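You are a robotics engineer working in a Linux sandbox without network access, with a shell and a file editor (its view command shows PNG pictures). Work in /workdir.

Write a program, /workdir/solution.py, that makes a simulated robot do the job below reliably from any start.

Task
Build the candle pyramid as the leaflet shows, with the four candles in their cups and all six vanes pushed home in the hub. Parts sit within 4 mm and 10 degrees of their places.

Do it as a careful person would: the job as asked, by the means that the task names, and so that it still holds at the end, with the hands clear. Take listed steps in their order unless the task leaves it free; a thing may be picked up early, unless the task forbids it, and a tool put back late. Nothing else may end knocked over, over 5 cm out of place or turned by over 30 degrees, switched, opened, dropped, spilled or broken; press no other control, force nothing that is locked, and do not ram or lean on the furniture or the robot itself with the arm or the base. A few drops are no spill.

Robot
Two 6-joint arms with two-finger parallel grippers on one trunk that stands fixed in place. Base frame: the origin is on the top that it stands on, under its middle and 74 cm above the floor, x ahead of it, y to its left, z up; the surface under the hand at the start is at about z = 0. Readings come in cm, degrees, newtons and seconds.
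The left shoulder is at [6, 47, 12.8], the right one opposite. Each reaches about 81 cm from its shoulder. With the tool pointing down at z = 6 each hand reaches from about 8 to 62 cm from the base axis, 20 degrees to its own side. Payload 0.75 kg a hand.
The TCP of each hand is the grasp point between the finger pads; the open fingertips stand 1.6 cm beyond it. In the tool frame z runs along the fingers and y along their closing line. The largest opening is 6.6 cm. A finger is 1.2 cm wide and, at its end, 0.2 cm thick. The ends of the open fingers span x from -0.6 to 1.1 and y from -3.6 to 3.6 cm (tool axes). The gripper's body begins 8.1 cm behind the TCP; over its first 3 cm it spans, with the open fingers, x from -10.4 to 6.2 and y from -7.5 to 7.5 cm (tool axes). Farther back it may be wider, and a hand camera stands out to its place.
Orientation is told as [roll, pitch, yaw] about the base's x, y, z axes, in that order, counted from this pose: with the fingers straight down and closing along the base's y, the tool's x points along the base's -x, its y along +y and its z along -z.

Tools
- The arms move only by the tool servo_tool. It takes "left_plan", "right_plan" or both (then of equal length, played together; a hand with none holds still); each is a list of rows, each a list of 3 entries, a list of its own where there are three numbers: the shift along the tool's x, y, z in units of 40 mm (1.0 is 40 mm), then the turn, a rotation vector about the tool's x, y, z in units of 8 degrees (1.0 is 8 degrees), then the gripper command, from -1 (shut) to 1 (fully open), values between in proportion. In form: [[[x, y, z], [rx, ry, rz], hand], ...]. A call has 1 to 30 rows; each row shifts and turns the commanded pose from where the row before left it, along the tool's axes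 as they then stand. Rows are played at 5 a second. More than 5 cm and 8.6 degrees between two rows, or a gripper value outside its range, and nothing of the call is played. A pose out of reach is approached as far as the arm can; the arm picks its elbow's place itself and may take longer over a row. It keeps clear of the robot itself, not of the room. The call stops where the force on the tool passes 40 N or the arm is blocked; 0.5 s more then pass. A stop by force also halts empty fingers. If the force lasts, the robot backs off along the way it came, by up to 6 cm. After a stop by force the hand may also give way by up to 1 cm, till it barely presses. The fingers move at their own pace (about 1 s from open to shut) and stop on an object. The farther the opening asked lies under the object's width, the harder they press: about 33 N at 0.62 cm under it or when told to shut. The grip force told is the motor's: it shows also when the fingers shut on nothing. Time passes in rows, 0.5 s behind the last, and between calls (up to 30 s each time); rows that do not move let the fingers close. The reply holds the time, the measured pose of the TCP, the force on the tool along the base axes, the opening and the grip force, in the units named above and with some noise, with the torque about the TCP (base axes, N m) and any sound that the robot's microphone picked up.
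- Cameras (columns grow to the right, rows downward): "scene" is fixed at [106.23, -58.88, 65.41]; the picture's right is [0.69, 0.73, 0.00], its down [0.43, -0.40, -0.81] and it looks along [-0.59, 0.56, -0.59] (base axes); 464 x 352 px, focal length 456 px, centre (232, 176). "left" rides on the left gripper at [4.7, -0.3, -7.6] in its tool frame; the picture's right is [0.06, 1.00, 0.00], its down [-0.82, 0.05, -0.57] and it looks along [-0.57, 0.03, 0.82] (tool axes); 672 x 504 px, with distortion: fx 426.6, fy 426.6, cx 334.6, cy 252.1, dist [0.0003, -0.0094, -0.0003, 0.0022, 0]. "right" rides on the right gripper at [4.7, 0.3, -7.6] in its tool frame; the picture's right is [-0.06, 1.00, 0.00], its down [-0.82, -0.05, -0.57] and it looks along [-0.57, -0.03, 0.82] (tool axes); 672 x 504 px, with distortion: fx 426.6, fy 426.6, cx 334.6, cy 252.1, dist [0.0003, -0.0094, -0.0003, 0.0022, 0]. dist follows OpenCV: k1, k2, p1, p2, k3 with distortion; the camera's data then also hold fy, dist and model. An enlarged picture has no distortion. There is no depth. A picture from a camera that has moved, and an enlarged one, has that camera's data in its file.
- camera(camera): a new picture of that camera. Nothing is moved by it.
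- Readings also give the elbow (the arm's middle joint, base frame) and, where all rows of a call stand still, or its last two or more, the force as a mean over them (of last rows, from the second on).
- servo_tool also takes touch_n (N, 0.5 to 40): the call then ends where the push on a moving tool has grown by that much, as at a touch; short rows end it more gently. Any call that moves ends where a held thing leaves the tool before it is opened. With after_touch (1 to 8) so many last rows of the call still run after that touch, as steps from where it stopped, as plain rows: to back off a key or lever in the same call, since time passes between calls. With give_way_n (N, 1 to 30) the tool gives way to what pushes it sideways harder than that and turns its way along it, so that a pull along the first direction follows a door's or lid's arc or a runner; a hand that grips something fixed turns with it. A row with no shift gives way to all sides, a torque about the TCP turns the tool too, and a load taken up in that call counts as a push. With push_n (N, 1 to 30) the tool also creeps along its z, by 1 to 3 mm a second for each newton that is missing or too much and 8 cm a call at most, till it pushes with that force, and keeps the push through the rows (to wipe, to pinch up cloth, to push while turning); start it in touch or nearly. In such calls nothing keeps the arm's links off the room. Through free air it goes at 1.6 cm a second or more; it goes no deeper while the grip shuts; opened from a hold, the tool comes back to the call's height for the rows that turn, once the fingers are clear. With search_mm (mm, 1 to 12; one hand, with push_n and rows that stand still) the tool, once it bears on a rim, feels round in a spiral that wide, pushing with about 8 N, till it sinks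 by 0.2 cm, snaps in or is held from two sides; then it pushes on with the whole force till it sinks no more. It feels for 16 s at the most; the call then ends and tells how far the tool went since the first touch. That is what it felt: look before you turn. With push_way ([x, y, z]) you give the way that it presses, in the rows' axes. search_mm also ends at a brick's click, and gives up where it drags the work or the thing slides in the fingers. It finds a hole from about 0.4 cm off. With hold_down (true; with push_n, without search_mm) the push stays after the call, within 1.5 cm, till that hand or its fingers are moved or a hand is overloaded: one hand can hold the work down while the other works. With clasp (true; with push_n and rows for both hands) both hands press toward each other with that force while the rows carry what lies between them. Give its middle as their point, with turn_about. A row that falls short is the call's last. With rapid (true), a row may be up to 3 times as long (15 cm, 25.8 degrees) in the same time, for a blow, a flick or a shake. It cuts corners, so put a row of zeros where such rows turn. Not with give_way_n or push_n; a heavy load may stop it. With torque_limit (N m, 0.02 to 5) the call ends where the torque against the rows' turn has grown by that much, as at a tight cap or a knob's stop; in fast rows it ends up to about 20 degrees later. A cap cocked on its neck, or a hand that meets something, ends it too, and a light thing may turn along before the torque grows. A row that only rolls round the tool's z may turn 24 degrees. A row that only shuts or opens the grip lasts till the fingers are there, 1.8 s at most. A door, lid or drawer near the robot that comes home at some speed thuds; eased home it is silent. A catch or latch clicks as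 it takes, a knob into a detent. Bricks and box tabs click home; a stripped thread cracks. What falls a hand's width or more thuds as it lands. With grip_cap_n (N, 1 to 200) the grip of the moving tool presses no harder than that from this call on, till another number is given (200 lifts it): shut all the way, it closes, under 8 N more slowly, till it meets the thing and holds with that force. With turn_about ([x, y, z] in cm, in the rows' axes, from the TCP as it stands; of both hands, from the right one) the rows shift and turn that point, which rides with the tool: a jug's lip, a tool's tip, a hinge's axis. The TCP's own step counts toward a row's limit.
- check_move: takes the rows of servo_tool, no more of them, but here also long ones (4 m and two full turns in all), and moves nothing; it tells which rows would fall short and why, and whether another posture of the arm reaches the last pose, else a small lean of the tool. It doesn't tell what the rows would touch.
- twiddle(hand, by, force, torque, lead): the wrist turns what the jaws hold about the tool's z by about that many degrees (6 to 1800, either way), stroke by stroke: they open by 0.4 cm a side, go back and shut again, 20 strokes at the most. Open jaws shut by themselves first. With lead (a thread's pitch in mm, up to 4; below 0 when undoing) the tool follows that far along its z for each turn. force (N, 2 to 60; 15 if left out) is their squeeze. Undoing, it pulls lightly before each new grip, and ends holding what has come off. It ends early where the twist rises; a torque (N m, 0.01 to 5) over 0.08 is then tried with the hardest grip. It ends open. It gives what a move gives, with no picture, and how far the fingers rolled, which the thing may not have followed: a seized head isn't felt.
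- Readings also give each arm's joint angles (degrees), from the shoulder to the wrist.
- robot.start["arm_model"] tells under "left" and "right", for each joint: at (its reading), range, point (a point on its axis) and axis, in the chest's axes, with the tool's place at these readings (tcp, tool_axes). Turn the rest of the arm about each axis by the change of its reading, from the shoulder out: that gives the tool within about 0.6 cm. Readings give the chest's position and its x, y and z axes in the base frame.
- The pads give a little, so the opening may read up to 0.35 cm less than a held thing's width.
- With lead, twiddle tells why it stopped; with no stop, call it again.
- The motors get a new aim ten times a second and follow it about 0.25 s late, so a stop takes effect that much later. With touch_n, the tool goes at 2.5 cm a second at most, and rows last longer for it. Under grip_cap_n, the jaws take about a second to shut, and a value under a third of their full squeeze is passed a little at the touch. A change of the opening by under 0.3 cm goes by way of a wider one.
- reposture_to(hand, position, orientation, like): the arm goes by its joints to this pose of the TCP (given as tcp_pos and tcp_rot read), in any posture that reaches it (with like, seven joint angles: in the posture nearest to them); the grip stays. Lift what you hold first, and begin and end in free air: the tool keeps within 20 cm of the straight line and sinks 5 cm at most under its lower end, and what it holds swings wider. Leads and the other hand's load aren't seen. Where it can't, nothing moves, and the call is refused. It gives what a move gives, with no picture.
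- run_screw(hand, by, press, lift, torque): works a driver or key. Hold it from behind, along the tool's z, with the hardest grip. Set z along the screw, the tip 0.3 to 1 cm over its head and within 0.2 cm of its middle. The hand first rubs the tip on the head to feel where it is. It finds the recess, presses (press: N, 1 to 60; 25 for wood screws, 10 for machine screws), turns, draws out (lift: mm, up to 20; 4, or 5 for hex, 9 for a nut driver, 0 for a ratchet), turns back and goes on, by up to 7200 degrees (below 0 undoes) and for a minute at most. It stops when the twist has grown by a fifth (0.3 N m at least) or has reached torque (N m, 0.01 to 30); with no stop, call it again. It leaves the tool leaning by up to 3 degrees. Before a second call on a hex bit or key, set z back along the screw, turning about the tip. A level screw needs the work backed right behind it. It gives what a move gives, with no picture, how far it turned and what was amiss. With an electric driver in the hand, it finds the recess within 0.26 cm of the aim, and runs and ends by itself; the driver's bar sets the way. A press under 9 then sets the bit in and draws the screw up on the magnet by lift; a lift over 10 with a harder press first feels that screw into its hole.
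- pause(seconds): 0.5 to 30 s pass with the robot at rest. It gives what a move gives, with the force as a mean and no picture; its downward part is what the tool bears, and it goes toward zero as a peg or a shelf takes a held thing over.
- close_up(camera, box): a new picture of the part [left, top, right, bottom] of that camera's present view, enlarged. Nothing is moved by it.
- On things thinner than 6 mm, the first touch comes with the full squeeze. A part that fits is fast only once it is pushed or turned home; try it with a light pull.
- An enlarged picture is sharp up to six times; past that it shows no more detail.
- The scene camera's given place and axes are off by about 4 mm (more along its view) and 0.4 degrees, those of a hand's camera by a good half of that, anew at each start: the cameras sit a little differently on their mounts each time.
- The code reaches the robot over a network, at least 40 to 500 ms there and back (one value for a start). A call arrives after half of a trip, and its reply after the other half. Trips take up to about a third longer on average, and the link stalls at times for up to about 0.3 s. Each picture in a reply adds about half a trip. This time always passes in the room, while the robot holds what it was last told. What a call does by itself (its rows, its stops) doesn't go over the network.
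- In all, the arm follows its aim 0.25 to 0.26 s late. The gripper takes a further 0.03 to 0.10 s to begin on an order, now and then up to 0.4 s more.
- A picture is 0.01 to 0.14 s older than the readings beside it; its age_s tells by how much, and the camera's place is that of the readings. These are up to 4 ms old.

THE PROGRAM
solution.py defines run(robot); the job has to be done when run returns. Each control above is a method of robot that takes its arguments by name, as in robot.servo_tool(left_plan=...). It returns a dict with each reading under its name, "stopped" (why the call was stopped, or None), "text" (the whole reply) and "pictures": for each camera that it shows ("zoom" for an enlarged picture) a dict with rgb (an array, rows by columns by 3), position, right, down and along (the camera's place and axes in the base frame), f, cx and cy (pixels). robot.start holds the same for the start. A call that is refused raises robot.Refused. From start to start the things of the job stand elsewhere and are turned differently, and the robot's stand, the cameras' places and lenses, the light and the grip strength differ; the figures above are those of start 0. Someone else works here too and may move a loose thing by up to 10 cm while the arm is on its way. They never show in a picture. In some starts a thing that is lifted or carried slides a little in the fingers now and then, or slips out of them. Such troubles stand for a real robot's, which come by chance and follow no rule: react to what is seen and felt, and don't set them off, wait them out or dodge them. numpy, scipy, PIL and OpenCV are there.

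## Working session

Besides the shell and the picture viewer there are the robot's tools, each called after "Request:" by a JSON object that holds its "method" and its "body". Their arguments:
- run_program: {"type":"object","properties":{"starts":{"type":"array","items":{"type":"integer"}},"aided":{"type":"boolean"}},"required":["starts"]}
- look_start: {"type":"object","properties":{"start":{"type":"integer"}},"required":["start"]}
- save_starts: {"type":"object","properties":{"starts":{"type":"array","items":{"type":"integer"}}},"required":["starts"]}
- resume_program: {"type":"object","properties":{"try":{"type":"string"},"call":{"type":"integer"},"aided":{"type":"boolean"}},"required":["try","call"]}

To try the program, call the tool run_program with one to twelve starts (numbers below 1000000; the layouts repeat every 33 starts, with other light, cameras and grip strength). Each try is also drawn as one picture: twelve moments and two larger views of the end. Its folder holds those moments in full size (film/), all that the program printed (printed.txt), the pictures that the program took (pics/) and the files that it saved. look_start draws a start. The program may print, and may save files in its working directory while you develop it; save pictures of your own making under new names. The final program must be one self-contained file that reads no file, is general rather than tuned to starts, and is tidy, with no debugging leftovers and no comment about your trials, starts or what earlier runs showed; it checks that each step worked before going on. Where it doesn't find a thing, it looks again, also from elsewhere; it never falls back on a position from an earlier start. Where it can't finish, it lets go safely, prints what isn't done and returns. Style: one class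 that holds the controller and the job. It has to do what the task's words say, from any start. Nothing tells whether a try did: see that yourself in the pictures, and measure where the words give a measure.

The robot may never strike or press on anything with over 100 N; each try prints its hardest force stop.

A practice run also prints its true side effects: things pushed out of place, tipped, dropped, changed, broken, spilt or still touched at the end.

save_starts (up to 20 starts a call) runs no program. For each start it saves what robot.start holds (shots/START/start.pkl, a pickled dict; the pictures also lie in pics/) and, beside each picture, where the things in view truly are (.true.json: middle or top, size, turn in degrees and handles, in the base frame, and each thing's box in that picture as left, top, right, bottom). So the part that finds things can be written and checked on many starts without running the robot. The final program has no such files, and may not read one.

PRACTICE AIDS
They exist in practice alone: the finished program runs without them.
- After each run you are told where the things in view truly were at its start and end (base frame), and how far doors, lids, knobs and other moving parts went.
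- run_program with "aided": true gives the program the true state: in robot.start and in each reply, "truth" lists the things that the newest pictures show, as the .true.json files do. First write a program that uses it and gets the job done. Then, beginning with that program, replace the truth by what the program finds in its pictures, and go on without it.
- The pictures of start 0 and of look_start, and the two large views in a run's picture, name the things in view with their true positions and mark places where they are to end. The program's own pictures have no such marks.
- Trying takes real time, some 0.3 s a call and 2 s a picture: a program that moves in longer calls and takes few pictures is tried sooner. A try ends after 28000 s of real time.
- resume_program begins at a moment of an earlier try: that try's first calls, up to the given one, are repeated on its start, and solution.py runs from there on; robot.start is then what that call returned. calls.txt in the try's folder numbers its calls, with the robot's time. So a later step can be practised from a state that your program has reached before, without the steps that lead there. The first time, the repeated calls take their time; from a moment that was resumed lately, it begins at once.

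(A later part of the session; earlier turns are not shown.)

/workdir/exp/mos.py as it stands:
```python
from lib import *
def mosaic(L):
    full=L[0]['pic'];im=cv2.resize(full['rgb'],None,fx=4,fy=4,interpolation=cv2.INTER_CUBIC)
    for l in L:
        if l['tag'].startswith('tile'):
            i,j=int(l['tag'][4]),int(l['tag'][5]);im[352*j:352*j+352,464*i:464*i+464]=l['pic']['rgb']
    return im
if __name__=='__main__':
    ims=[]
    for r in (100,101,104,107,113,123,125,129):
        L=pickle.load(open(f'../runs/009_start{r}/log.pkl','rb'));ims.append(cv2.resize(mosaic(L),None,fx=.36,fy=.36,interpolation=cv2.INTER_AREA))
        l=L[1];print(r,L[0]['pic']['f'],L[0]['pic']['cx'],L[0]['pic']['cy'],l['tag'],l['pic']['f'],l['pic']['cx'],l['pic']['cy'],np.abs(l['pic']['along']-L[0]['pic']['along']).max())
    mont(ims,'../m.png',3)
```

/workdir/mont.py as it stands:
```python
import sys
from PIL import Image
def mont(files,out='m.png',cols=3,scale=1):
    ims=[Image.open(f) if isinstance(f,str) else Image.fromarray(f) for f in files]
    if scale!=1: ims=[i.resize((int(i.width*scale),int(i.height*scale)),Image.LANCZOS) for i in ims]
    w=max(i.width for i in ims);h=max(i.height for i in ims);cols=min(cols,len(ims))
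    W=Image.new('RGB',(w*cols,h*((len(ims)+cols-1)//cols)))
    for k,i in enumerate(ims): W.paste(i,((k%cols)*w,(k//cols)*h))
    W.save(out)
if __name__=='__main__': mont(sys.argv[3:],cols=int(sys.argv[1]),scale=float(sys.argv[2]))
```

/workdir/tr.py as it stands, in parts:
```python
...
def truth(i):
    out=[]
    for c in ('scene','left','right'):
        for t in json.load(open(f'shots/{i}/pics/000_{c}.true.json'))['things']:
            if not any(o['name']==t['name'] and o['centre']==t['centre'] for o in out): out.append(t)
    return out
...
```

```bash
cd /workdir; cat src/c_fit.py; cat exp/lib.py exp/col.py exp/base2.py
```

```text
# ---------------------------------------------------------------- fitting models to a picture

FINEST = 26.  # pixels for each cm; sharper pictures are shrunk to this


def clue_maps(view, level):
    """Edge direction and material maps of the picture shrunk by 2 ** level, as rows of one table."""
    if level not in view.maps:
        if level == 0:
            gx, gy = (cv2.Sobel(view.tone, cv2.CV_32F, a, 1 - a, scale=.25) for a in (1, 0))
            total = np.ones((1, 3), np.float32)
            xx, yy, xy = (cv2.transform(a * b, total) for a, b in ((gx, gx), (gy, gy), (gx, gy)))
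            scale = 1 / (xx + yy + .25)
            sharp = np.dstack([(xx - yy) * scale, 2 * xy * scale, material_chances(view)])
        else:
            clue_maps(view, level - 1)
            finer = view.maps[level - 1][0]
            sharp = cv2.resize(finer, (finer.shape[1] // 2, finer.shape[0] // 2), interpolation=cv2.INTER_AREA)
            sharp[..., :2] *= 1.35
        view.maps[level] = sharp, cv2.GaussianBlur(sharp, (5, 5), .9)
    return view.maps[level][1]


def look_up(view, level, pixels, channels):
    table = clue_maps(view, level)
    height, width, depth = table.shape
    cells = ((pixels + .5) * .5 ** level).astype(np.int32)
    within = (pixels[..., 0] >= 0) & (pixels[..., 1] >= 0) & (cells[..., 0] < width) & (cells[..., 1] < height)
    index = (cells[..., 1] * width + cells[..., 0]) * depth * within
    return [table.ravel()[index + c] * within for c in channels]


def skin_dots(view, model, T, slices, most=90):
    """Visible dots on a model's skin, in the camera's axes, with their materials."""
    points = carry(T, model.dots)
    keep = ((model.dot_normals @ T[:3, :3].T * unit(points)).sum(1) < -.3) & (points[:, 2] > 1)
    keep &= inside(view, project(view, points))
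    keep[keep] = ~hidden(points[keep], slices)
    index = np.nonzero(keep)[0]
    index = index[np.linspace(0, len(index) - 1, min(most, len(index))).astype(int)]
    return points[index], model.dot_material[index]


def clue_score(view, level, edge_pixels, normals, dot_pixels, materials):
    """How well outlines and colours agree with the picture; leading axes count the guesses."""
    score = 0.
    if normals.shape[-2]:
        a, b = look_up(view, level, edge_pixels, (0, 1))
        score = (a * (normals[..., 0] ** 2 - normals[..., 1] ** 2) + b * 2 * normals[..., 0] * normals[..., 1]).mean(-1)
    if len(materials):
        weight = TELLING[materials]
        score = score + look_up(view, level, dot_pixels, (2 + materials,))[0] @ weight / weight.sum()
    return score


def clues(view, model, T, slices, edge_count, dot_count):
    """Edge points with their normals and skin dots with their materials, in the camera's axes."""
    edges = edge_points(view, model, T, slices, edge_count, 2.)
    return edges and (carry(T, edges.local), edges.normals, *skin_dots(view, model, T, slices, dot_count))


def sweep(view, model, T, root, slices, random):
    """Searches widely for a model near T; root's columns span its likely errors, as twists in its own axes.

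    Returns a few distinct answers, in units of these columns."""
    seen, width = clues(view, model, T, slices, 170, 80), root.shape[1]
    if seen is None:
        return []
    points, normals, dots, materials = seen
    pixels, rates = project(view, points), pixel_rates(view, points) @ twists(T) @ root
    dots, dot_rates = project(view, dots), pixel_rates(view, dots) @ twists(T) @ root
    _, spread, modes = np.linalg.svd(rates.reshape(-1, width) / np.sqrt(len(pixels)), full_matrices=False)
    modes, spread = modes[spread > .6][:8], spread[spread > .6][:8]
    if not len(spread) or spread[0] < 1.5:
        return []
    start = np.concatenate([pixels, dots]).astype(np.float32)
    moves = (np.concatenate([rates, dot_rates]) @ modes.T).reshape(-1, len(spread)).T.astype(np.float32)
    normals = normals.astype(np.float32)

    def score(guesses, level):
        at = start + (guesses.astype(np.float32) @ moves).reshape(len(guesses), -1, 2)
        return (clue_score(view, level, at[:, :len(pixels)], normals, at[:, len(pixels):], materials)
                - .012 * (guesses ** 2).sum(1))

    size = np.sqrt(pixels.var(0).sum())
    top = int(np.clip(np.log2(min(spread[0] / 2.5, size / 4) + .1), 0, 4))
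    count = int(np.clip(np.prod(np.maximum(1, 2.5 * spread / 2 ** top)) * 20, 200, 2500))
    guesses = random.normal(size=(count, len(spread))) * 1.35
    guesses[0] = 0
    families = None
    for level in range(top, -1, -1):
        step = np.minimum(2. ** level / spread, .6)
        if families is None:
            families = distinct(guesses[np.argsort(-score(guesses, level))[:200]], spread, 2.5 * 2 ** level, 10)
        for scale in (1.1, .6):
            tries = families[:, None] + random.normal(size=(len(families), 36, len(spread))) * step * scale
            tries[:, 0] = families
            values = score(tries.reshape(-1, len(spread)), level).reshape(len(families), -1)
            best = np.take_along_axis(tries, np.argsort(-values, 1)[:, :4, None], 1)
            families = (best * np.array([.4, .3, .2, .1])[:, None]).sum(1)
        values = score(families, level)
        families = distinct(families[np.argsort(-values)][:(values > values.max() - .25).sum()], spread, 2.5, 7)
    return list(families[:3] @ modes)


def distinct(guesses, spread, apart, most):
    kept = [guesses[0]]
    for guess in guesses[1:]:
        if len(kept) < most and norm((np.array(kept) - guess) * spread, axis=1).min() > apart:
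            kept.append(guess)
    return np.array(kept)


def edge_matches(view, model, T, slices, reach):
    """The picture's edges next to a model's: for each point its offsets, strengths and rate of change."""
    edges = edge_points(view, model, T, slices)
    if edges is None:
        return None
    points = carry(T, edges.local)
    edges.places, strength = edge_peaks(*edge_profiles(view, project(view, points), edges.normals, reach))
    edges.strength = np.maximum(strength - .15, 0) / (strength + .6)
    edges.rates = (edges.normals[:, None] @ pixel_rates(view, points))[:, 0]
    return edges


def pick_edges(edges, expected, slack):
    """For each point the offset of the likeliest edge near the expected one, and a weight for it."""
    fit = edges.strength / (1 + ((edges.places - expected[:, None]) / slack) ** 2) ** 2
    best = fit.argmax(1)[:, None]
    return np.take_along_axis(edges.places, best, 1)[:, 0], np.take_along_axis(fit, best, 1)[:, 0]


def refine(view, model, T, root, start, slices):
    """Draws a model onto the nearest edges, from start (in units of root's columns) on, and rates the outcome."""
    z = start.copy()
    for reach, slack in ((5, 2.5), (3, 1.3), (2, .8)):
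        U = T @ nudge(root @ z)
        edges = edge_matches(view, model, U, slices, reach)
        if edges is None:
            return None
        rates, step = edges.rates @ twists(U) @ root, np.zeros_like(z)
        for _ in range(3):
            offsets, support = pick_edges(edges, rates @ step, slack)
            weighted = rates.T * support * min(edges.step / 8, 1) * 9 / (1 + slack)
            step = np.linalg.solve(weighted @ rates + np.eye(len(z)), weighted @ offsets - z)
        z += step
    U = T @ nudge(root @ z)
    dots, materials = skin_dots(view, model, U, slices)
    colour = clue_score(view, 0, np.zeros((0, 2)), np.zeros((0, 2)), project(view, dots), materials)
    found = pick_edges(edges, rates @ step, 2.)[1]
    outline = float(np.minimum(found / .3, 1).mean())
    return Record(z=z, pose=U, certainty=weighted @ rates, outline=outline, colour=float(colour), share=edges.share,
                  length=len(found) * edges.step * U[2, 3] / view.f, score=.65 * outline + .35 * float(colour))


def fit(view, model, T, root, slices, random):
    """The best fit of a model that is expected at T in the camera's axes; None where it cannot be seen."""
    corners = carry(T, model.corners[::max(1, len(model.corners) // 60)])
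    corners = corners[corners[:, 2] > 1]
    if not len(corners):
        return None
    spread = np.sqrt(((pixel_rates(view, corners) @ twists(T) @ root) ** 2).sum((1, 2)).mean())
    scale = min(1., FINEST * np.median(corners[:, 2]) / view.f)
    part = window(view, project(view, corners), 3 * spread + 16 / scale, scale)
    if part is None:
        return None
    starts = sweep(part, model, T, root, slices(T), random)
    if len(starts) < 2:
        starts.append(np.zeros(root.shape[1]))
    fits = [refine(part, model, T, root, z, slices(T @ nudge(root @ z))) for z in starts]
    return max(filter(None, fits), key=lambda f: f.score - .004 * f.z @ f.z, default=None)


def colour_spots(view, material, size):
    """The middles of patches of a material that are about size pixels wide, the clearest first."""
    chance = cv2.GaussianBlur(material_chances(view, [material])[..., 0], (0, 0), max(size / 3.2, .8))
    reach = 2 * int(max(size * .6, 2)) + 1
    rows, columns = np.nonzero((chance == cv2.dilate(chance, np.ones((reach, reach), np.uint8))) & (chance > .28))
    order = np.argsort(-chance[rows, columns])
    spots = np.c_[columns, rows][order].astype(float)
    return distinct(spots[:400], 1, size, 60) if len(spots) else spots


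def likeliest(view, model, poses, slices, count):
    """The few of many rough poses (camera's axes) that agree best with the picture, each moved onto it."""
    corners = np.concatenate([carry(T, model.corners[::max(1, len(model.corners) // 20)]) for T in poses])
    scale = min(1., 11 * np.median(corners[:, 2]) / view.f)
    part = window(view, project(view, corners), 20 / scale, scale)
    if part is None:
        return []
    jitter = np.array([(x, y) for x in (-5, -2.5, 0, 2.5, 5) for y in (-5, -2.5, 0, 2.5, 5)])[:, None]
    rated = []
    for T in poses:
        seen = clues(part, model, T, slices(T), 70, 50)
        if seen and len(seen[0]) > 12:
            points, normals, dots, materials = seen
            scores = clue_score(part, 1, project(part, points) + jitter, normals, project(part, dots) + jitter, materials)
            rated.append((scores.max() * min(1, len(points) / 30), shift(*jitter[scores.argmax(), 0] * T[2, 3] / part.f) @ T))
    return sorted(rated, key=lambda pair: -pair[0])[:count]
import glob,sys,pickle
sys.path.insert(0,'/workdir')
for f in sorted(glob.glob('/workdir/src/[a-c]_*.py')): exec(open(f).read())
from mont import mont
def draw(view,placed,scale=1,slices=None,color=(0,255,255)):
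    im=cv2.resize(view.rgb,None,fx=scale,fy=scale,interpolation=cv2.INTER_CUBIC)
    sl=slices or gather_slices(placed)
    for m,T in placed:
        e=edge_points(view,m,T,sl,1500,4/scale)
        if e is None: continue
        for u,o in zip(project(view,carry(T,e.local)),e.outline):
            u=(u+.5)*scale-.5;im[min(int(round(u[1])),im.shape[0]-1),min(int(round(u[0])),im.shape[1]-1)]=color if o else (255,0,255)
    return im
from lib import *
from mos import mosaic
np.set_printoptions(precision=2,suppress=True,linewidth=200)
KIND={'pyramid foot':'foot','tree turntable':'turntable','turned post':'post','pyramid yoke':'yoke','brass shaft':'shaft','small beeswax candle':'candle','vane hub':'hub','pyramid vane':'vane'}
M={k:globals()[k+'_model']() for k in list(KIND.values())+['board','stand']}
def true_pose(t,by=0):
    k=KIND[t['name']];c=np.array(t['centre'],float);y=t['yaw']
    if k in('foot','turntable','yoke','candle','hub'): return pose(turn(EZ,y),c-[0,0,t['size'][2]/2])
    if k in('post','shaft'): return shift(*c)@spin(EZ,by)@spin(EX,-90)@shift(0,0,-t['size'][2]/2)
    return shift(*c)@spin(EZ,y+90)@shift(-3.2)
if __name__=='__main__':
  cal=pickle.load(open('scenecal.pkl','rb'));S=[]
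  for r,(U,B) in cal.items():
    L=pickle.load(open(f'../runs/009_start{r}/log.pkl','rb'));tr=L[0]['truth'];by=[t for t in tr if 'candle' in t['name']][0]['yaw']-90
    pl=[(M[KIND[t['name']]],U@true_pose(t,by)) for t in tr if t['tilt']==0 or KIND[t['name']] in('post','shaft','vane')]+[(M['board'],U@B@shift(4.15,27.1))]
    sl=gather_slices(pl)
    for l in L:
        if l['tag'].startswith('tile'):
            v=make_view(l['pic']);im=cv2.GaussianBlur(v.rgb,(0,0),.7)
            for m,T in pl:
                p,mat=skin_dots(v,m,T,sl,500);u=project(v,p).round().astype(int)
                for c,k in zip(im[u[:,1],u[:,0]],mat): S.append((r,k,*c))
  S=np.array(S,float);lg=np.log(S[:,2:]+6);F=np.c_[lg[:,0]-lg[:,1],lg[:,1]-lg[:,2],lg.mean(1)]
  nm='PALE RED BRASS WAX DARK WHITE GREEN BLACK BOARD'.split()
  for k in (8,0,1,2,3,4,5,6):
    print(nm[k],' '.join(str(np.median(F[(S[:,0]==r)&(S[:,1]==k)],0)) for r in cal if ((S[:,0]==r)&(S[:,1]==k)).any()))
  cols=[(200,200,200),(255,0,0),(0,200,200),(255,255,0),(160,60,200),(255,255,255),(0,255,0),0,(255,140,0)]
  im=np.zeros((500,1400,3),np.uint8)
  for i in np.random.permutation(len(S)):
    a,b,c=F[i];k=int(S[i,1])
    cv2.circle(im,(int(200+a*220),int(420-b*200)),1,cols[k],-1);cv2.circle(im,(int(900+a*220),int(490-(c-2.3)*150)),1,cols[k],-1)
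  mont([im],'../m.png',1)
import pickle,time
def rpy(R):
    R=R@np.diag([-1.,1,-1]);return [float(np.degrees(np.arctan2(R[2,1],R[2,2]))),float(np.degrees(-np.arcsin(R[2,0]))),heading(R[:,0])]
SH={'left':np.array([6,47,12.8]),'right':np.array([6,-47,12.8])}
CAM={'left':np.array([4.7,-.3,-7.6]),'right':np.array([4.7,.3,-7.6])}
def look(P,az,pitch,dist,roll=0):
    R=aim(az,pitch,roll);d=R@np.array([-.4,0,.917])
    return pose(R,np.array(P)-d*dist-R@CAM['right'])
class Bot:
    def __init__(s,robot):
        s.r=robot;s.last=robot.start;s.cmd={h:read_pose(robot.start,h) for h in SH};s.g={'left':1,'right':1};s.log=[];s.moves=[]
        s.q={h:joint_angles(SH[h],s.cmd[h],read_joints(s.last,h)) for h in SH}
    def row(s,h,B):
        D=inverse(s.cmd[h])@B;s.cmd[h]=B.copy();s.q[h]=joint_angles(SH[h],B,s.q[h])
        return [(D[:3,3]/4).tolist(),(np.degrees(rotation_vector(D))/8).tolist(),s.g[h]]
    def play(s,h,qs,tag='',**k):
        rows=[s.row(h,tool_pose(SH[h],q)) for q in qs]
        for i in range(0,len(rows),30):
            s.last=s.r.servo_tool(**{h+'_plan':rows[i:i+30]},**k)
            if s.last['stopped']: print('STOP',s.last['stopped'])
        s.moves.append(dict(h=h,qs=np.array(qs),tag=tag,state={k:v for k,v in s.last.items() if k not in('pictures','truth')}))
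    def goq(s,h,q,tag=''):
        q0=s.q[h].copy();n=1
        while True:
            Ts=[tool_pose(SH[h],q0+(q-q0)*k/n) for k in range(n+1)]
            if all(norm((inverse(a)@b)[:3,3])<4 and np.degrees(norm(rotation_vector(inverse(a)@b)))<7.5 for a,b in zip(Ts,Ts[1:])) and np.abs(q-q0).max()/n<10: break
            n+=1
        s.play(h,[q0+(q-q0)*k/n for k in range(1,n+1)],tag)
    def go(s,h,T,tag=''):
        q=joint_angles(SH[h],T)
        if q is None or (q<JOINT_LOW+3).any() or (q>JOINT_HIGH-3).any(): print('unreachable',q);return False
        s.goq(h,q,tag);return True
    def rep(s,h,T):
        s.last=s.r.reposture_to(hand=h,position=T[:3,3].tolist(),orientation=rpy(T[:3,:3]));s.cmd[h]=T.copy();s.q[h]=joint_angles(SH[h],T,read_joints(s.last,h))
    def grip(s,h,g,**k):
        s.g[h]=g;s.last=s.r.servo_tool(**{h+'_plan':[[[0,0,0],[0,0,0],g]]},**k);return s.last
    def err(s,h): return np.round(joint_angles(SH[h],read_pose(s.last,h),s.q[h])-s.q[h],2)
    def shot(s,c,box=None,tag=''):
        r=s.r.camera(camera=c) if box is None else s.r.close_up(camera=c,box=[float(b) for b in box])
        p=r['pictures'][c if box is None else 'zoom']
        s.log.append(dict(cam=c,tag=tag,pic=p,truth=r.get('truth'),move=len(s.moves),state={k:v for k,v in s.last.items() if k not in('pictures','text')},cmd={h:T.copy() for h,T in s.cmd.items()}))
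        return p
    def zoom(s,c,p,P,k,tag=''):
        v=np.array(P)-p['position'];z=v@p['along'];u=p['cx']+p['f']*(v@p['right'])/z;w=p['cy']+p['f']*(v@p['down'])/z
        H,W=p['rgb'].shape[:2];a=W/k/2;b=H/k/2;u=np.clip(u,a,W-a);w=np.clip(w,b,H-b)
        return s.shot(c,[u-a,w-b,u+a,w+b],tag)
    def save(s): pickle.dump(s.log,open('log.pkl','wb'));pickle.dump(s.moves,open('moves.pkl','wb'))
```

View /workdir/start0/pics/000_scene.png

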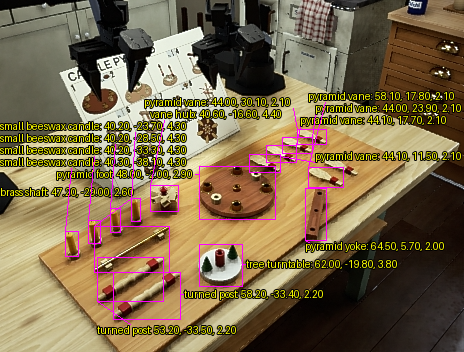

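```bash
cd /workdir; cat tr.py mont.py; cat exp/e4.py; ls exp runs pics | head -120; python3 -c "
from tr import *
for t in truth(0): print({k:v for k,v in t.items() if k!='box'})
"
```

```text
import json,pickle,sys
def truth(i):
    out=[]
    for c in ('scene','left','right'):
        for t in json.load(open(f'shots/{i}/pics/000_{c}.true.json'))['things']:
            if not any(o['name']==t['name'] and o['centre']==t['centre'] for o in out): out.append(t)
    return out
if __name__=='__main__':
  for i in range(40):
    T=truth(i); d=pickle.load(open(f'shots/{i}/start.pkl','rb'))
    s=f'{i:2d} '
    for n in ('pyramid foot','vane hub','tree turntable','pyramid yoke','brass shaft'):
        for t in T:
            if t['name']==n: s+=f"{n.split()[-1][:4]} {t['centre']} y{t['yaw']:.0f} t{t['tilt']} | "
    print(s)
  for i in range(40):
    T=truth(i); d=pickle.load(open(f'shots/{i}/start.pkl','rb'))
    s=f'{i:2d} '
    for n in ('turned post','small beeswax candle','pyramid vane'):
        s+=n.split()[-1]+' '
        for t in T:
            if t['name']==n: s+=f"{t['centre'][0]},{t['centre'][1]}/{t['yaw']:.0f} "
    print(s, set(t['name'] for t in T)-{'pyramid foot','vane hub','tree turntable','pyramid yoke','brass shaft','turned post','small beeswax candle','pyramid vane'})
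  for i in range(40):
    d=pickle.load(open(f'shots/{i}/start.pkl','rb'))
    print(i,d['left_tcp_pos'],d['right_tcp_pos'],d['chest position'],d['arm_model']['left']['point'][1],d['scene']['position'],d['scene']['f'],d['left']['f'],d['left']['dist'],d['left']['rgb'].shape)
import sys
from PIL import Image
def mont(files,out='m.png',cols=3,scale=1):
    ims=[Image.open(f) if isinstance(f,str) else Image.fromarray(f) for f in files]
    if scale!=1: ims=[i.resize((int(i.width*scale),int(i.height*scale)),Image.LANCZOS) for i in ims]
    w=max(i.width for i in ims);h=max(i.height for i in ims);cols=min(cols,len(ims))
    W=Image.new('RGB',(w*cols,h*((len(ims)+cols-1)//cols)))
    for k,i in enumerate(ims): W.paste(i,((k%cols)*w,(k//cols)*h))
    W.save(out)
if __name__=='__main__': mont(sys.argv[3:],cols=int(sys.argv[1]),scale=float(sys.argv[2]))
def run(robot):
    b=Bot(robot)
    F=np.array([t['centre'] for t in robot.start['truth'] if 'foot' in t['name']][0])
    for h,s in(('left',1),('right',-1)):
        T=b.cmd[h].copy();T[2,3]=32;b.go(h,T)
        b.go(h,pose(aim(-20*s,80),[28,36*s,30]))
    p=b.shot('scene',tag='full')
    G=np.array([(x,y,z) for x in np.arange(30,77,3) for y in np.arange(-50,46,3) for z in(0,6)])-p['position']
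    u=p['cx']+p['f']*(G@p['right'])/(G@p['along']);v=p['cy']+p['f']*(G@p['down'])/(G@p['along'])
    for i in range(4):
        for j in range(4):
            if ((u>116*i)&(u<116*i+116)&(v>88*j)&(v<88*j+88)).sum()>3: b.shot('scene',[116*i,88*j,116*i+116,88*j+88],f'tile{i}{j}')
    for h,s in(('left',1),('right',-1)):
        b.shot(h,tag='park')
        b.go(h,look([52,22*s,2],-10*s,55,38));b.shot(h,tag='side')
        b.go(h,look(F,-45*s,50,33));b.shot(h,tag='foot')
        b.go(h,pose(aim(-20*s,80),[28,36*s,30]))
    b.save()
exp:
P.json
an8.py
an8b.py
an8c.py
an8d.py
an8e.py
an8f.py
base.py
base2.py
c_shim.py
cal.pkl
chk1.py
col.py
col2.py
conv.py
d3.py
dims.py
dims2.py
e1.py
e2.py
e3.py
e4.py
fing.pkl
fing.py
lib.py
mos.py
obs.pkl
pm.py
rect.py
scenecal.pkl
t1.py

pics:

runs:
003_start2
004_start0
005_start0
006_start0
006_start10
006_start5
007_start0
007_start10
007_start21
007_start5
008_start0
008_start10
008_start5
009_start100
009_start101
009_start104
009_start107
009_start113
009_start123
009_start125
009_start129
{'name': 'pyramid foot', 'centre': [48.0, -2.0, 2.9], 'size': [17.3, 17.3, 3.0], 'yaw': 90.0, 'tilt': 0, 'foot_top_z': [1.4, 4.4]}
{'name': 'tree turntable', 'centre': [62.0, -19.8, 3.8], 'size': [8.0, 8.0, 4.8], 'yaw': 80.0, 'tilt': 0, 'foot_top_z': [1.4, 6.2]}
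{'name': 'turned post', 'centre': [53.2, -33.5, 2.2], 'size': [1.6, 1.6, 13.7], 'yaw': 29.0, 'tilt': 90, 'foot_top_z': [1.4, 3.0]}
{'name': 'turned post', 'centre': [58.2, -33.4, 2.2], 'size': [1.6, 1.6, 13.7], 'yaw': 29.0, 'tilt': 90, 'foot_top_z': [1.4, 3.0]}
{'name': 'pyramid yoke', 'centre': [64.5, 5.7, 2.0], 'size': [15.6, 2.4, 1.2], 'yaw': 121.0, 'tilt': 0, 'foot_top_z': [1.4, 2.6]}
{'name': 'brass shaft', 'centre': [47.2, -29.0, 2.6], 'size': [0.8, 0.8, 17.0], 'yaw': -180.0, 'tilt': 90, 'foot_top_z': [2.1, 3.1]}
{'name': 'small beeswax candle', 'centre': [40.3, -38.1, 4.3], 'size': [1.4, 1.4, 5.8], 'yaw': 90.0, 'tilt': 0, 'foot_top_z': [1.4, 7.2]}
{'name': 'small beeswax candle', 'centre': [40.2, -33.3, 4.3], 'size': [1.4, 1.4, 5.8], 'yaw': 90.0, 'tilt': 0, 'foot_top_z': [1.4, 7.2]}
{'name': 'small beeswax candle', 'centre': [40.2, -28.5, 4.3], 'size': [1.4, 1.4, 5.8], 'yaw': 90.0, 'tilt': 0, 'foot_top_z': [1.4, 7.2]}
{'name': 'small beeswax candle', 'centre': [40.2, -23.7, 4.3], 'size': [1.4, 1.4, 5.8], 'yaw': 90.0, 'tilt': 0, 'foot_top_z': [1.4, 7.2]}
{'name': 'vane hub', 'centre': [40.6, -16.6, 4.4], 'size': [5.9, 5.9, 6.0], 'yaw': 90.0, 'tilt': 0, 'foot_top_z': [1.4, 7.4]}
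{'name': 'pyramid vane', 'centre': [44.1, 11.5, 2.1], 'size': [3.0, 1.4, 9.0], 'yaw': 90.0, 'tilt': 90, 'foot_top_z': [1.4, 2.8]}
{'name': 'pyramid vane', 'centre': [44.1, 17.7, 2.1], 'size': [3.0, 1.4, 9.0], 'yaw': 90.0, 'tilt': 90, 'foot_top_z': [1.4, 2.8]}
{'name': 'pyramid vane', 'centre': [44.0, 23.9, 2.1], 'size': [3.0, 1.4, 9.0], 'yaw': 90.0, 'tilt': 90, 'foot_top_z': [1.4, 2.8]}
{'name': 'pyramid vane', 'centre': [44.0, 30.1, 2.1], 'size': [3.0, 1.4, 9.0], 'yaw': 90.0, 'tilt': 90, 'foot_top_z': [1.4, 2.8]}
{'name': 'pyramid vane', 'centre': [58.1, 17.8, 2.1], 'size': [3.0, 1.4, 9.0], 'yaw': 90.0, 'tilt': 90, 'foot_top_z': [1.4, 2.8]}
```

```bash
cd /workdir; python3 - <<'E'
import pickle,numpy as np
np.set_printoptions(precision=2,suppress=True,linewidth=200)
S=[pickle.load(open(f'shots/{i}/start.pkl','rb')) for i in range(40)]
print(S[0].keys())
print(S[0]['arm_model']['left'])
for k,f in dict(chest=lambda d:d['chest position'],sh=lambda d:d['arm_model']['left']['point'][1],sc=lambda d:d['scene']['position'],al=lambda d:d['scene']['along'],f=lambda d:[d['scene']['f'],d['left']['f'],d['right']['f'],*d['scene']['rgb'].shape,*d['left']['rgb'].shape],l=lambda d:d['left_tcp_pos'],r=lambda d:d['right_tcp_pos']).items():
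    a=np.array([f(d) for d in S],float);print(k,a.min(0),a.max(0))
L=pickle.load(open('runs/009_start100/log.pkl','rb'))
for l in L[:3]+L[-2:]: print(l['tag'],{k:v for k,v in l['pic'].items() if k!='rgb'})
print([l['tag'] for l in L])
E
cat exp/mos.py; cat runs/009_start100/calls.txt | head -8; ls runs/009_start100
```

```text
dict_keys(['stopped', 'text', 't', 'left_tcp_pos', 'left_tcp_rot', 'left_contact_force', 'left_moment', 'left_finger_gap', 'left_finger_force', 'left_joint angles', 'left_elbow', 'right_tcp_pos', 'right_tcp_rot', 'right_contact_force', 'right_moment', 'right_finger_gap', 'right_finger_force', 'right_joint angles', 'right_elbow', 'chest position', 'chest axes', 'pictures', 'arm_model'])
{'at': [54.46, 30.05, 0.0, 46.6, 0.02, 104.31, 54.04], 'range': [[-175.0, 175.0], [-104.0, 70.0], [0.0, 0.0], [2.0, 178.0], [-175.0, 175.0], [-105.0, 126.0], [-175.0, 175.0]], 'point': [[6.0, 47.0, -4.8], [6.0, 47.0, 0.0], [6.0, 47.0, 0.0], [17.73, 30.58, 22.99], [29.04, 14.75, 27.61], [34.69, 6.83, 29.91], [34.59, 6.97, 19.44]], 'axis': [[0.0, 0.0, -1.0], [0.8137, 0.5812, 0.0], [0.0, 0.0, 0.0], [0.8137, 0.5812, 0.0], [-0.5655, 0.7918, -0.2308], [0.8138, 0.5812, -0.0003], [0.01, -0.0135, 0.9999]], 'slides': [False, False, False, False, False, False, False], 'tcp': [34.5, 7.1, 9.94], 'tool_axes': [[-0.9999, 0.0065, 0.0093], [0.0066, 0.9999, 0.0135], [-0.0092, 0.0135, -0.9999]]}
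chest [-0.01 -0.01 12.78] [ 0.01  0.03 12.82]
sh [ 6. 47.  0.] [ 6. 47.  0.]
from lib import *
def mosaic(L):
    full=L[0]['pic'];im=cv2.resize(full['rgb'],None,fx=4,fy=4,interpolation=cv2.INTER_CUBIC)
    for l in L:
        if l['tag'].startswith('tile'):
            i,j=int(l['tag'][4]),int(l['tag'][5]);im[352*j:352*j+352,464*i:464*i+464]=l['pic']['rgb']
    return im
if __name__=='__main__':
    ims=[]
    for r in (100,101,104,107,113,123,125,129):
        L=pickle.load(open(f'../runs/009_start{r}/log.pkl','rb'));ims.append(cv2.resize(mosaic(L),None,fx=.36,fy=.36,interpolation=cv2.INTER_AREA))
        l=L[1];print(r,L[0]['pic']['f'],L[0]['pic']['cx'],L[0]['pic']['cy'],l['tag'],l['pic']['f'],l['pic']['cx'],l['pic']['cy'],np.abs(l['pic']['along']-L[0]['pic']['along']).max())
    mont(ims,'../m.png',3)
1 2.4 s servo_tool
2 3.7 s servo_tool
3 5.4 s servo_tool
4 5.5 s camera
5 5.8 s close_up
6 6.0 s close_up
7 6.4 s close_up
8 6.6 s close_up
calls.txt
film
film.png
log.pkl
moves.pkl
pics
printed.txt
solution.pyTraceback (most recent call last):
  File "<stdin>", line 7, in <module>
  File "<stdin>", line 6, in <lambda>
KeyError: 'scene'
```

```bash
cd /workdir; python3 - <<'E'
import pickle,numpy as np
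np.set_printoptions(precision=2,suppress=True,linewidth=200)
S=[pickle.load(open(f'shots/{i}/start.pkl','rb')) for i in range(40)]
for k,f in dict(sc=lambda d:d['pictures']['scene']['position'],al=lambda d:d['pictures']['scene']['along'],f=lambda d:[d['pictures'][c]['f'] for c in ('scene','left','right')]+[*d['pictures']['scene']['rgb'].shape,*d['pictures']['left']['rgb'].shape],l=lambda d:d['left_tcp_pos'],r=lambda d:d['right_tcp_pos']).items():
    a=np.array([f(d) for d in S],float);print(k,a.min(0),a.max(0))
L=pickle.load(open('runs/009_start100/log.pkl','rb'))
for l in L[:2]+L[-1:]: print(l['tag'],{k:v for k,v in l['pic'].items() if k!='rgb'})
print([l['tag'] for l in L])
E
cat runs/009_start100/calls.txt | tail -12
```

```text
sc [  63.34 -103.05   61.72] [129.21  94.79 141.29]
al [-0.69 -0.76 -0.83] [-0.14  0.74 -0.53]
f [335.9 426.6 426.6 352.  464.    3.  504.  672.    3. ] [483.6 426.6 426.6 352.  464.    3.  504.  672.    3. ]
l [26.91  1.61 22.71] [37.17 66.91 28.58]
r [ 26.09 -73.18  22.83] [ 43.55 -11.1   34.06]
full {'position': array([88.64, 59.75, 75.92]), 'right': array([-0.88,  0.47,  0.  ]), 'down': array([ 0.33,  0.62, -0.71]), 'along': array([-0.34, -0.63, -0.7 ]), 'f': 412.9, 'cx': 232.0, 'cy': 176.0, 'age_s': 0.044}
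tile01 {'position': array([88.64, 59.75, 75.92]), 'right': array([-0.88,  0.47,  0.  ]), 'down': array([ 0.33,  0.62, -0.71]), 'along': array([-0.34, -0.63, -0.7 ]), 'f': 1651.5, 'cx': 928.0, 'cy': 352.0, 'age_s': 0.018}
foot {'position': array([ 30.55, -15.89,  17.5 ]), 'right': array([-0.67,  0.74,  0.04]), 'down': array([0.22, 0.15, 0.96]), 'along': array([ 0.71,  0.65, -0.26]), 'f': 426.6, 'cx': 334.6, 'cy': 252.1, 'fy': 426.6, 'dist': array([ 0.  , -0.01, -0.  ,  0.  ,  0.  ]), 'model': 'radial', 'age_s': 0.043}
['full', 'tile01', 'tile10', 'tile11', 'tile12', 'tile13', 'tile20', 'tile21', 'tile22', 'tile23', 'tile32', 'tile33', 'park', 'side', 'foot', 'park', 'side', 'foot']
16 8.5 s camera
17 10.5 s servo_tool
18 10.6 s camera
19 13.0 s servo_tool
20 13.2 s camera
21 15.5 s servo_tool
22 15.7 s camera
23 17.7 s servo_tool
24 17.9 s camera
25 19.8 s servo_tool
26 20.0 s camera
27 22.9 s servo_tool
```

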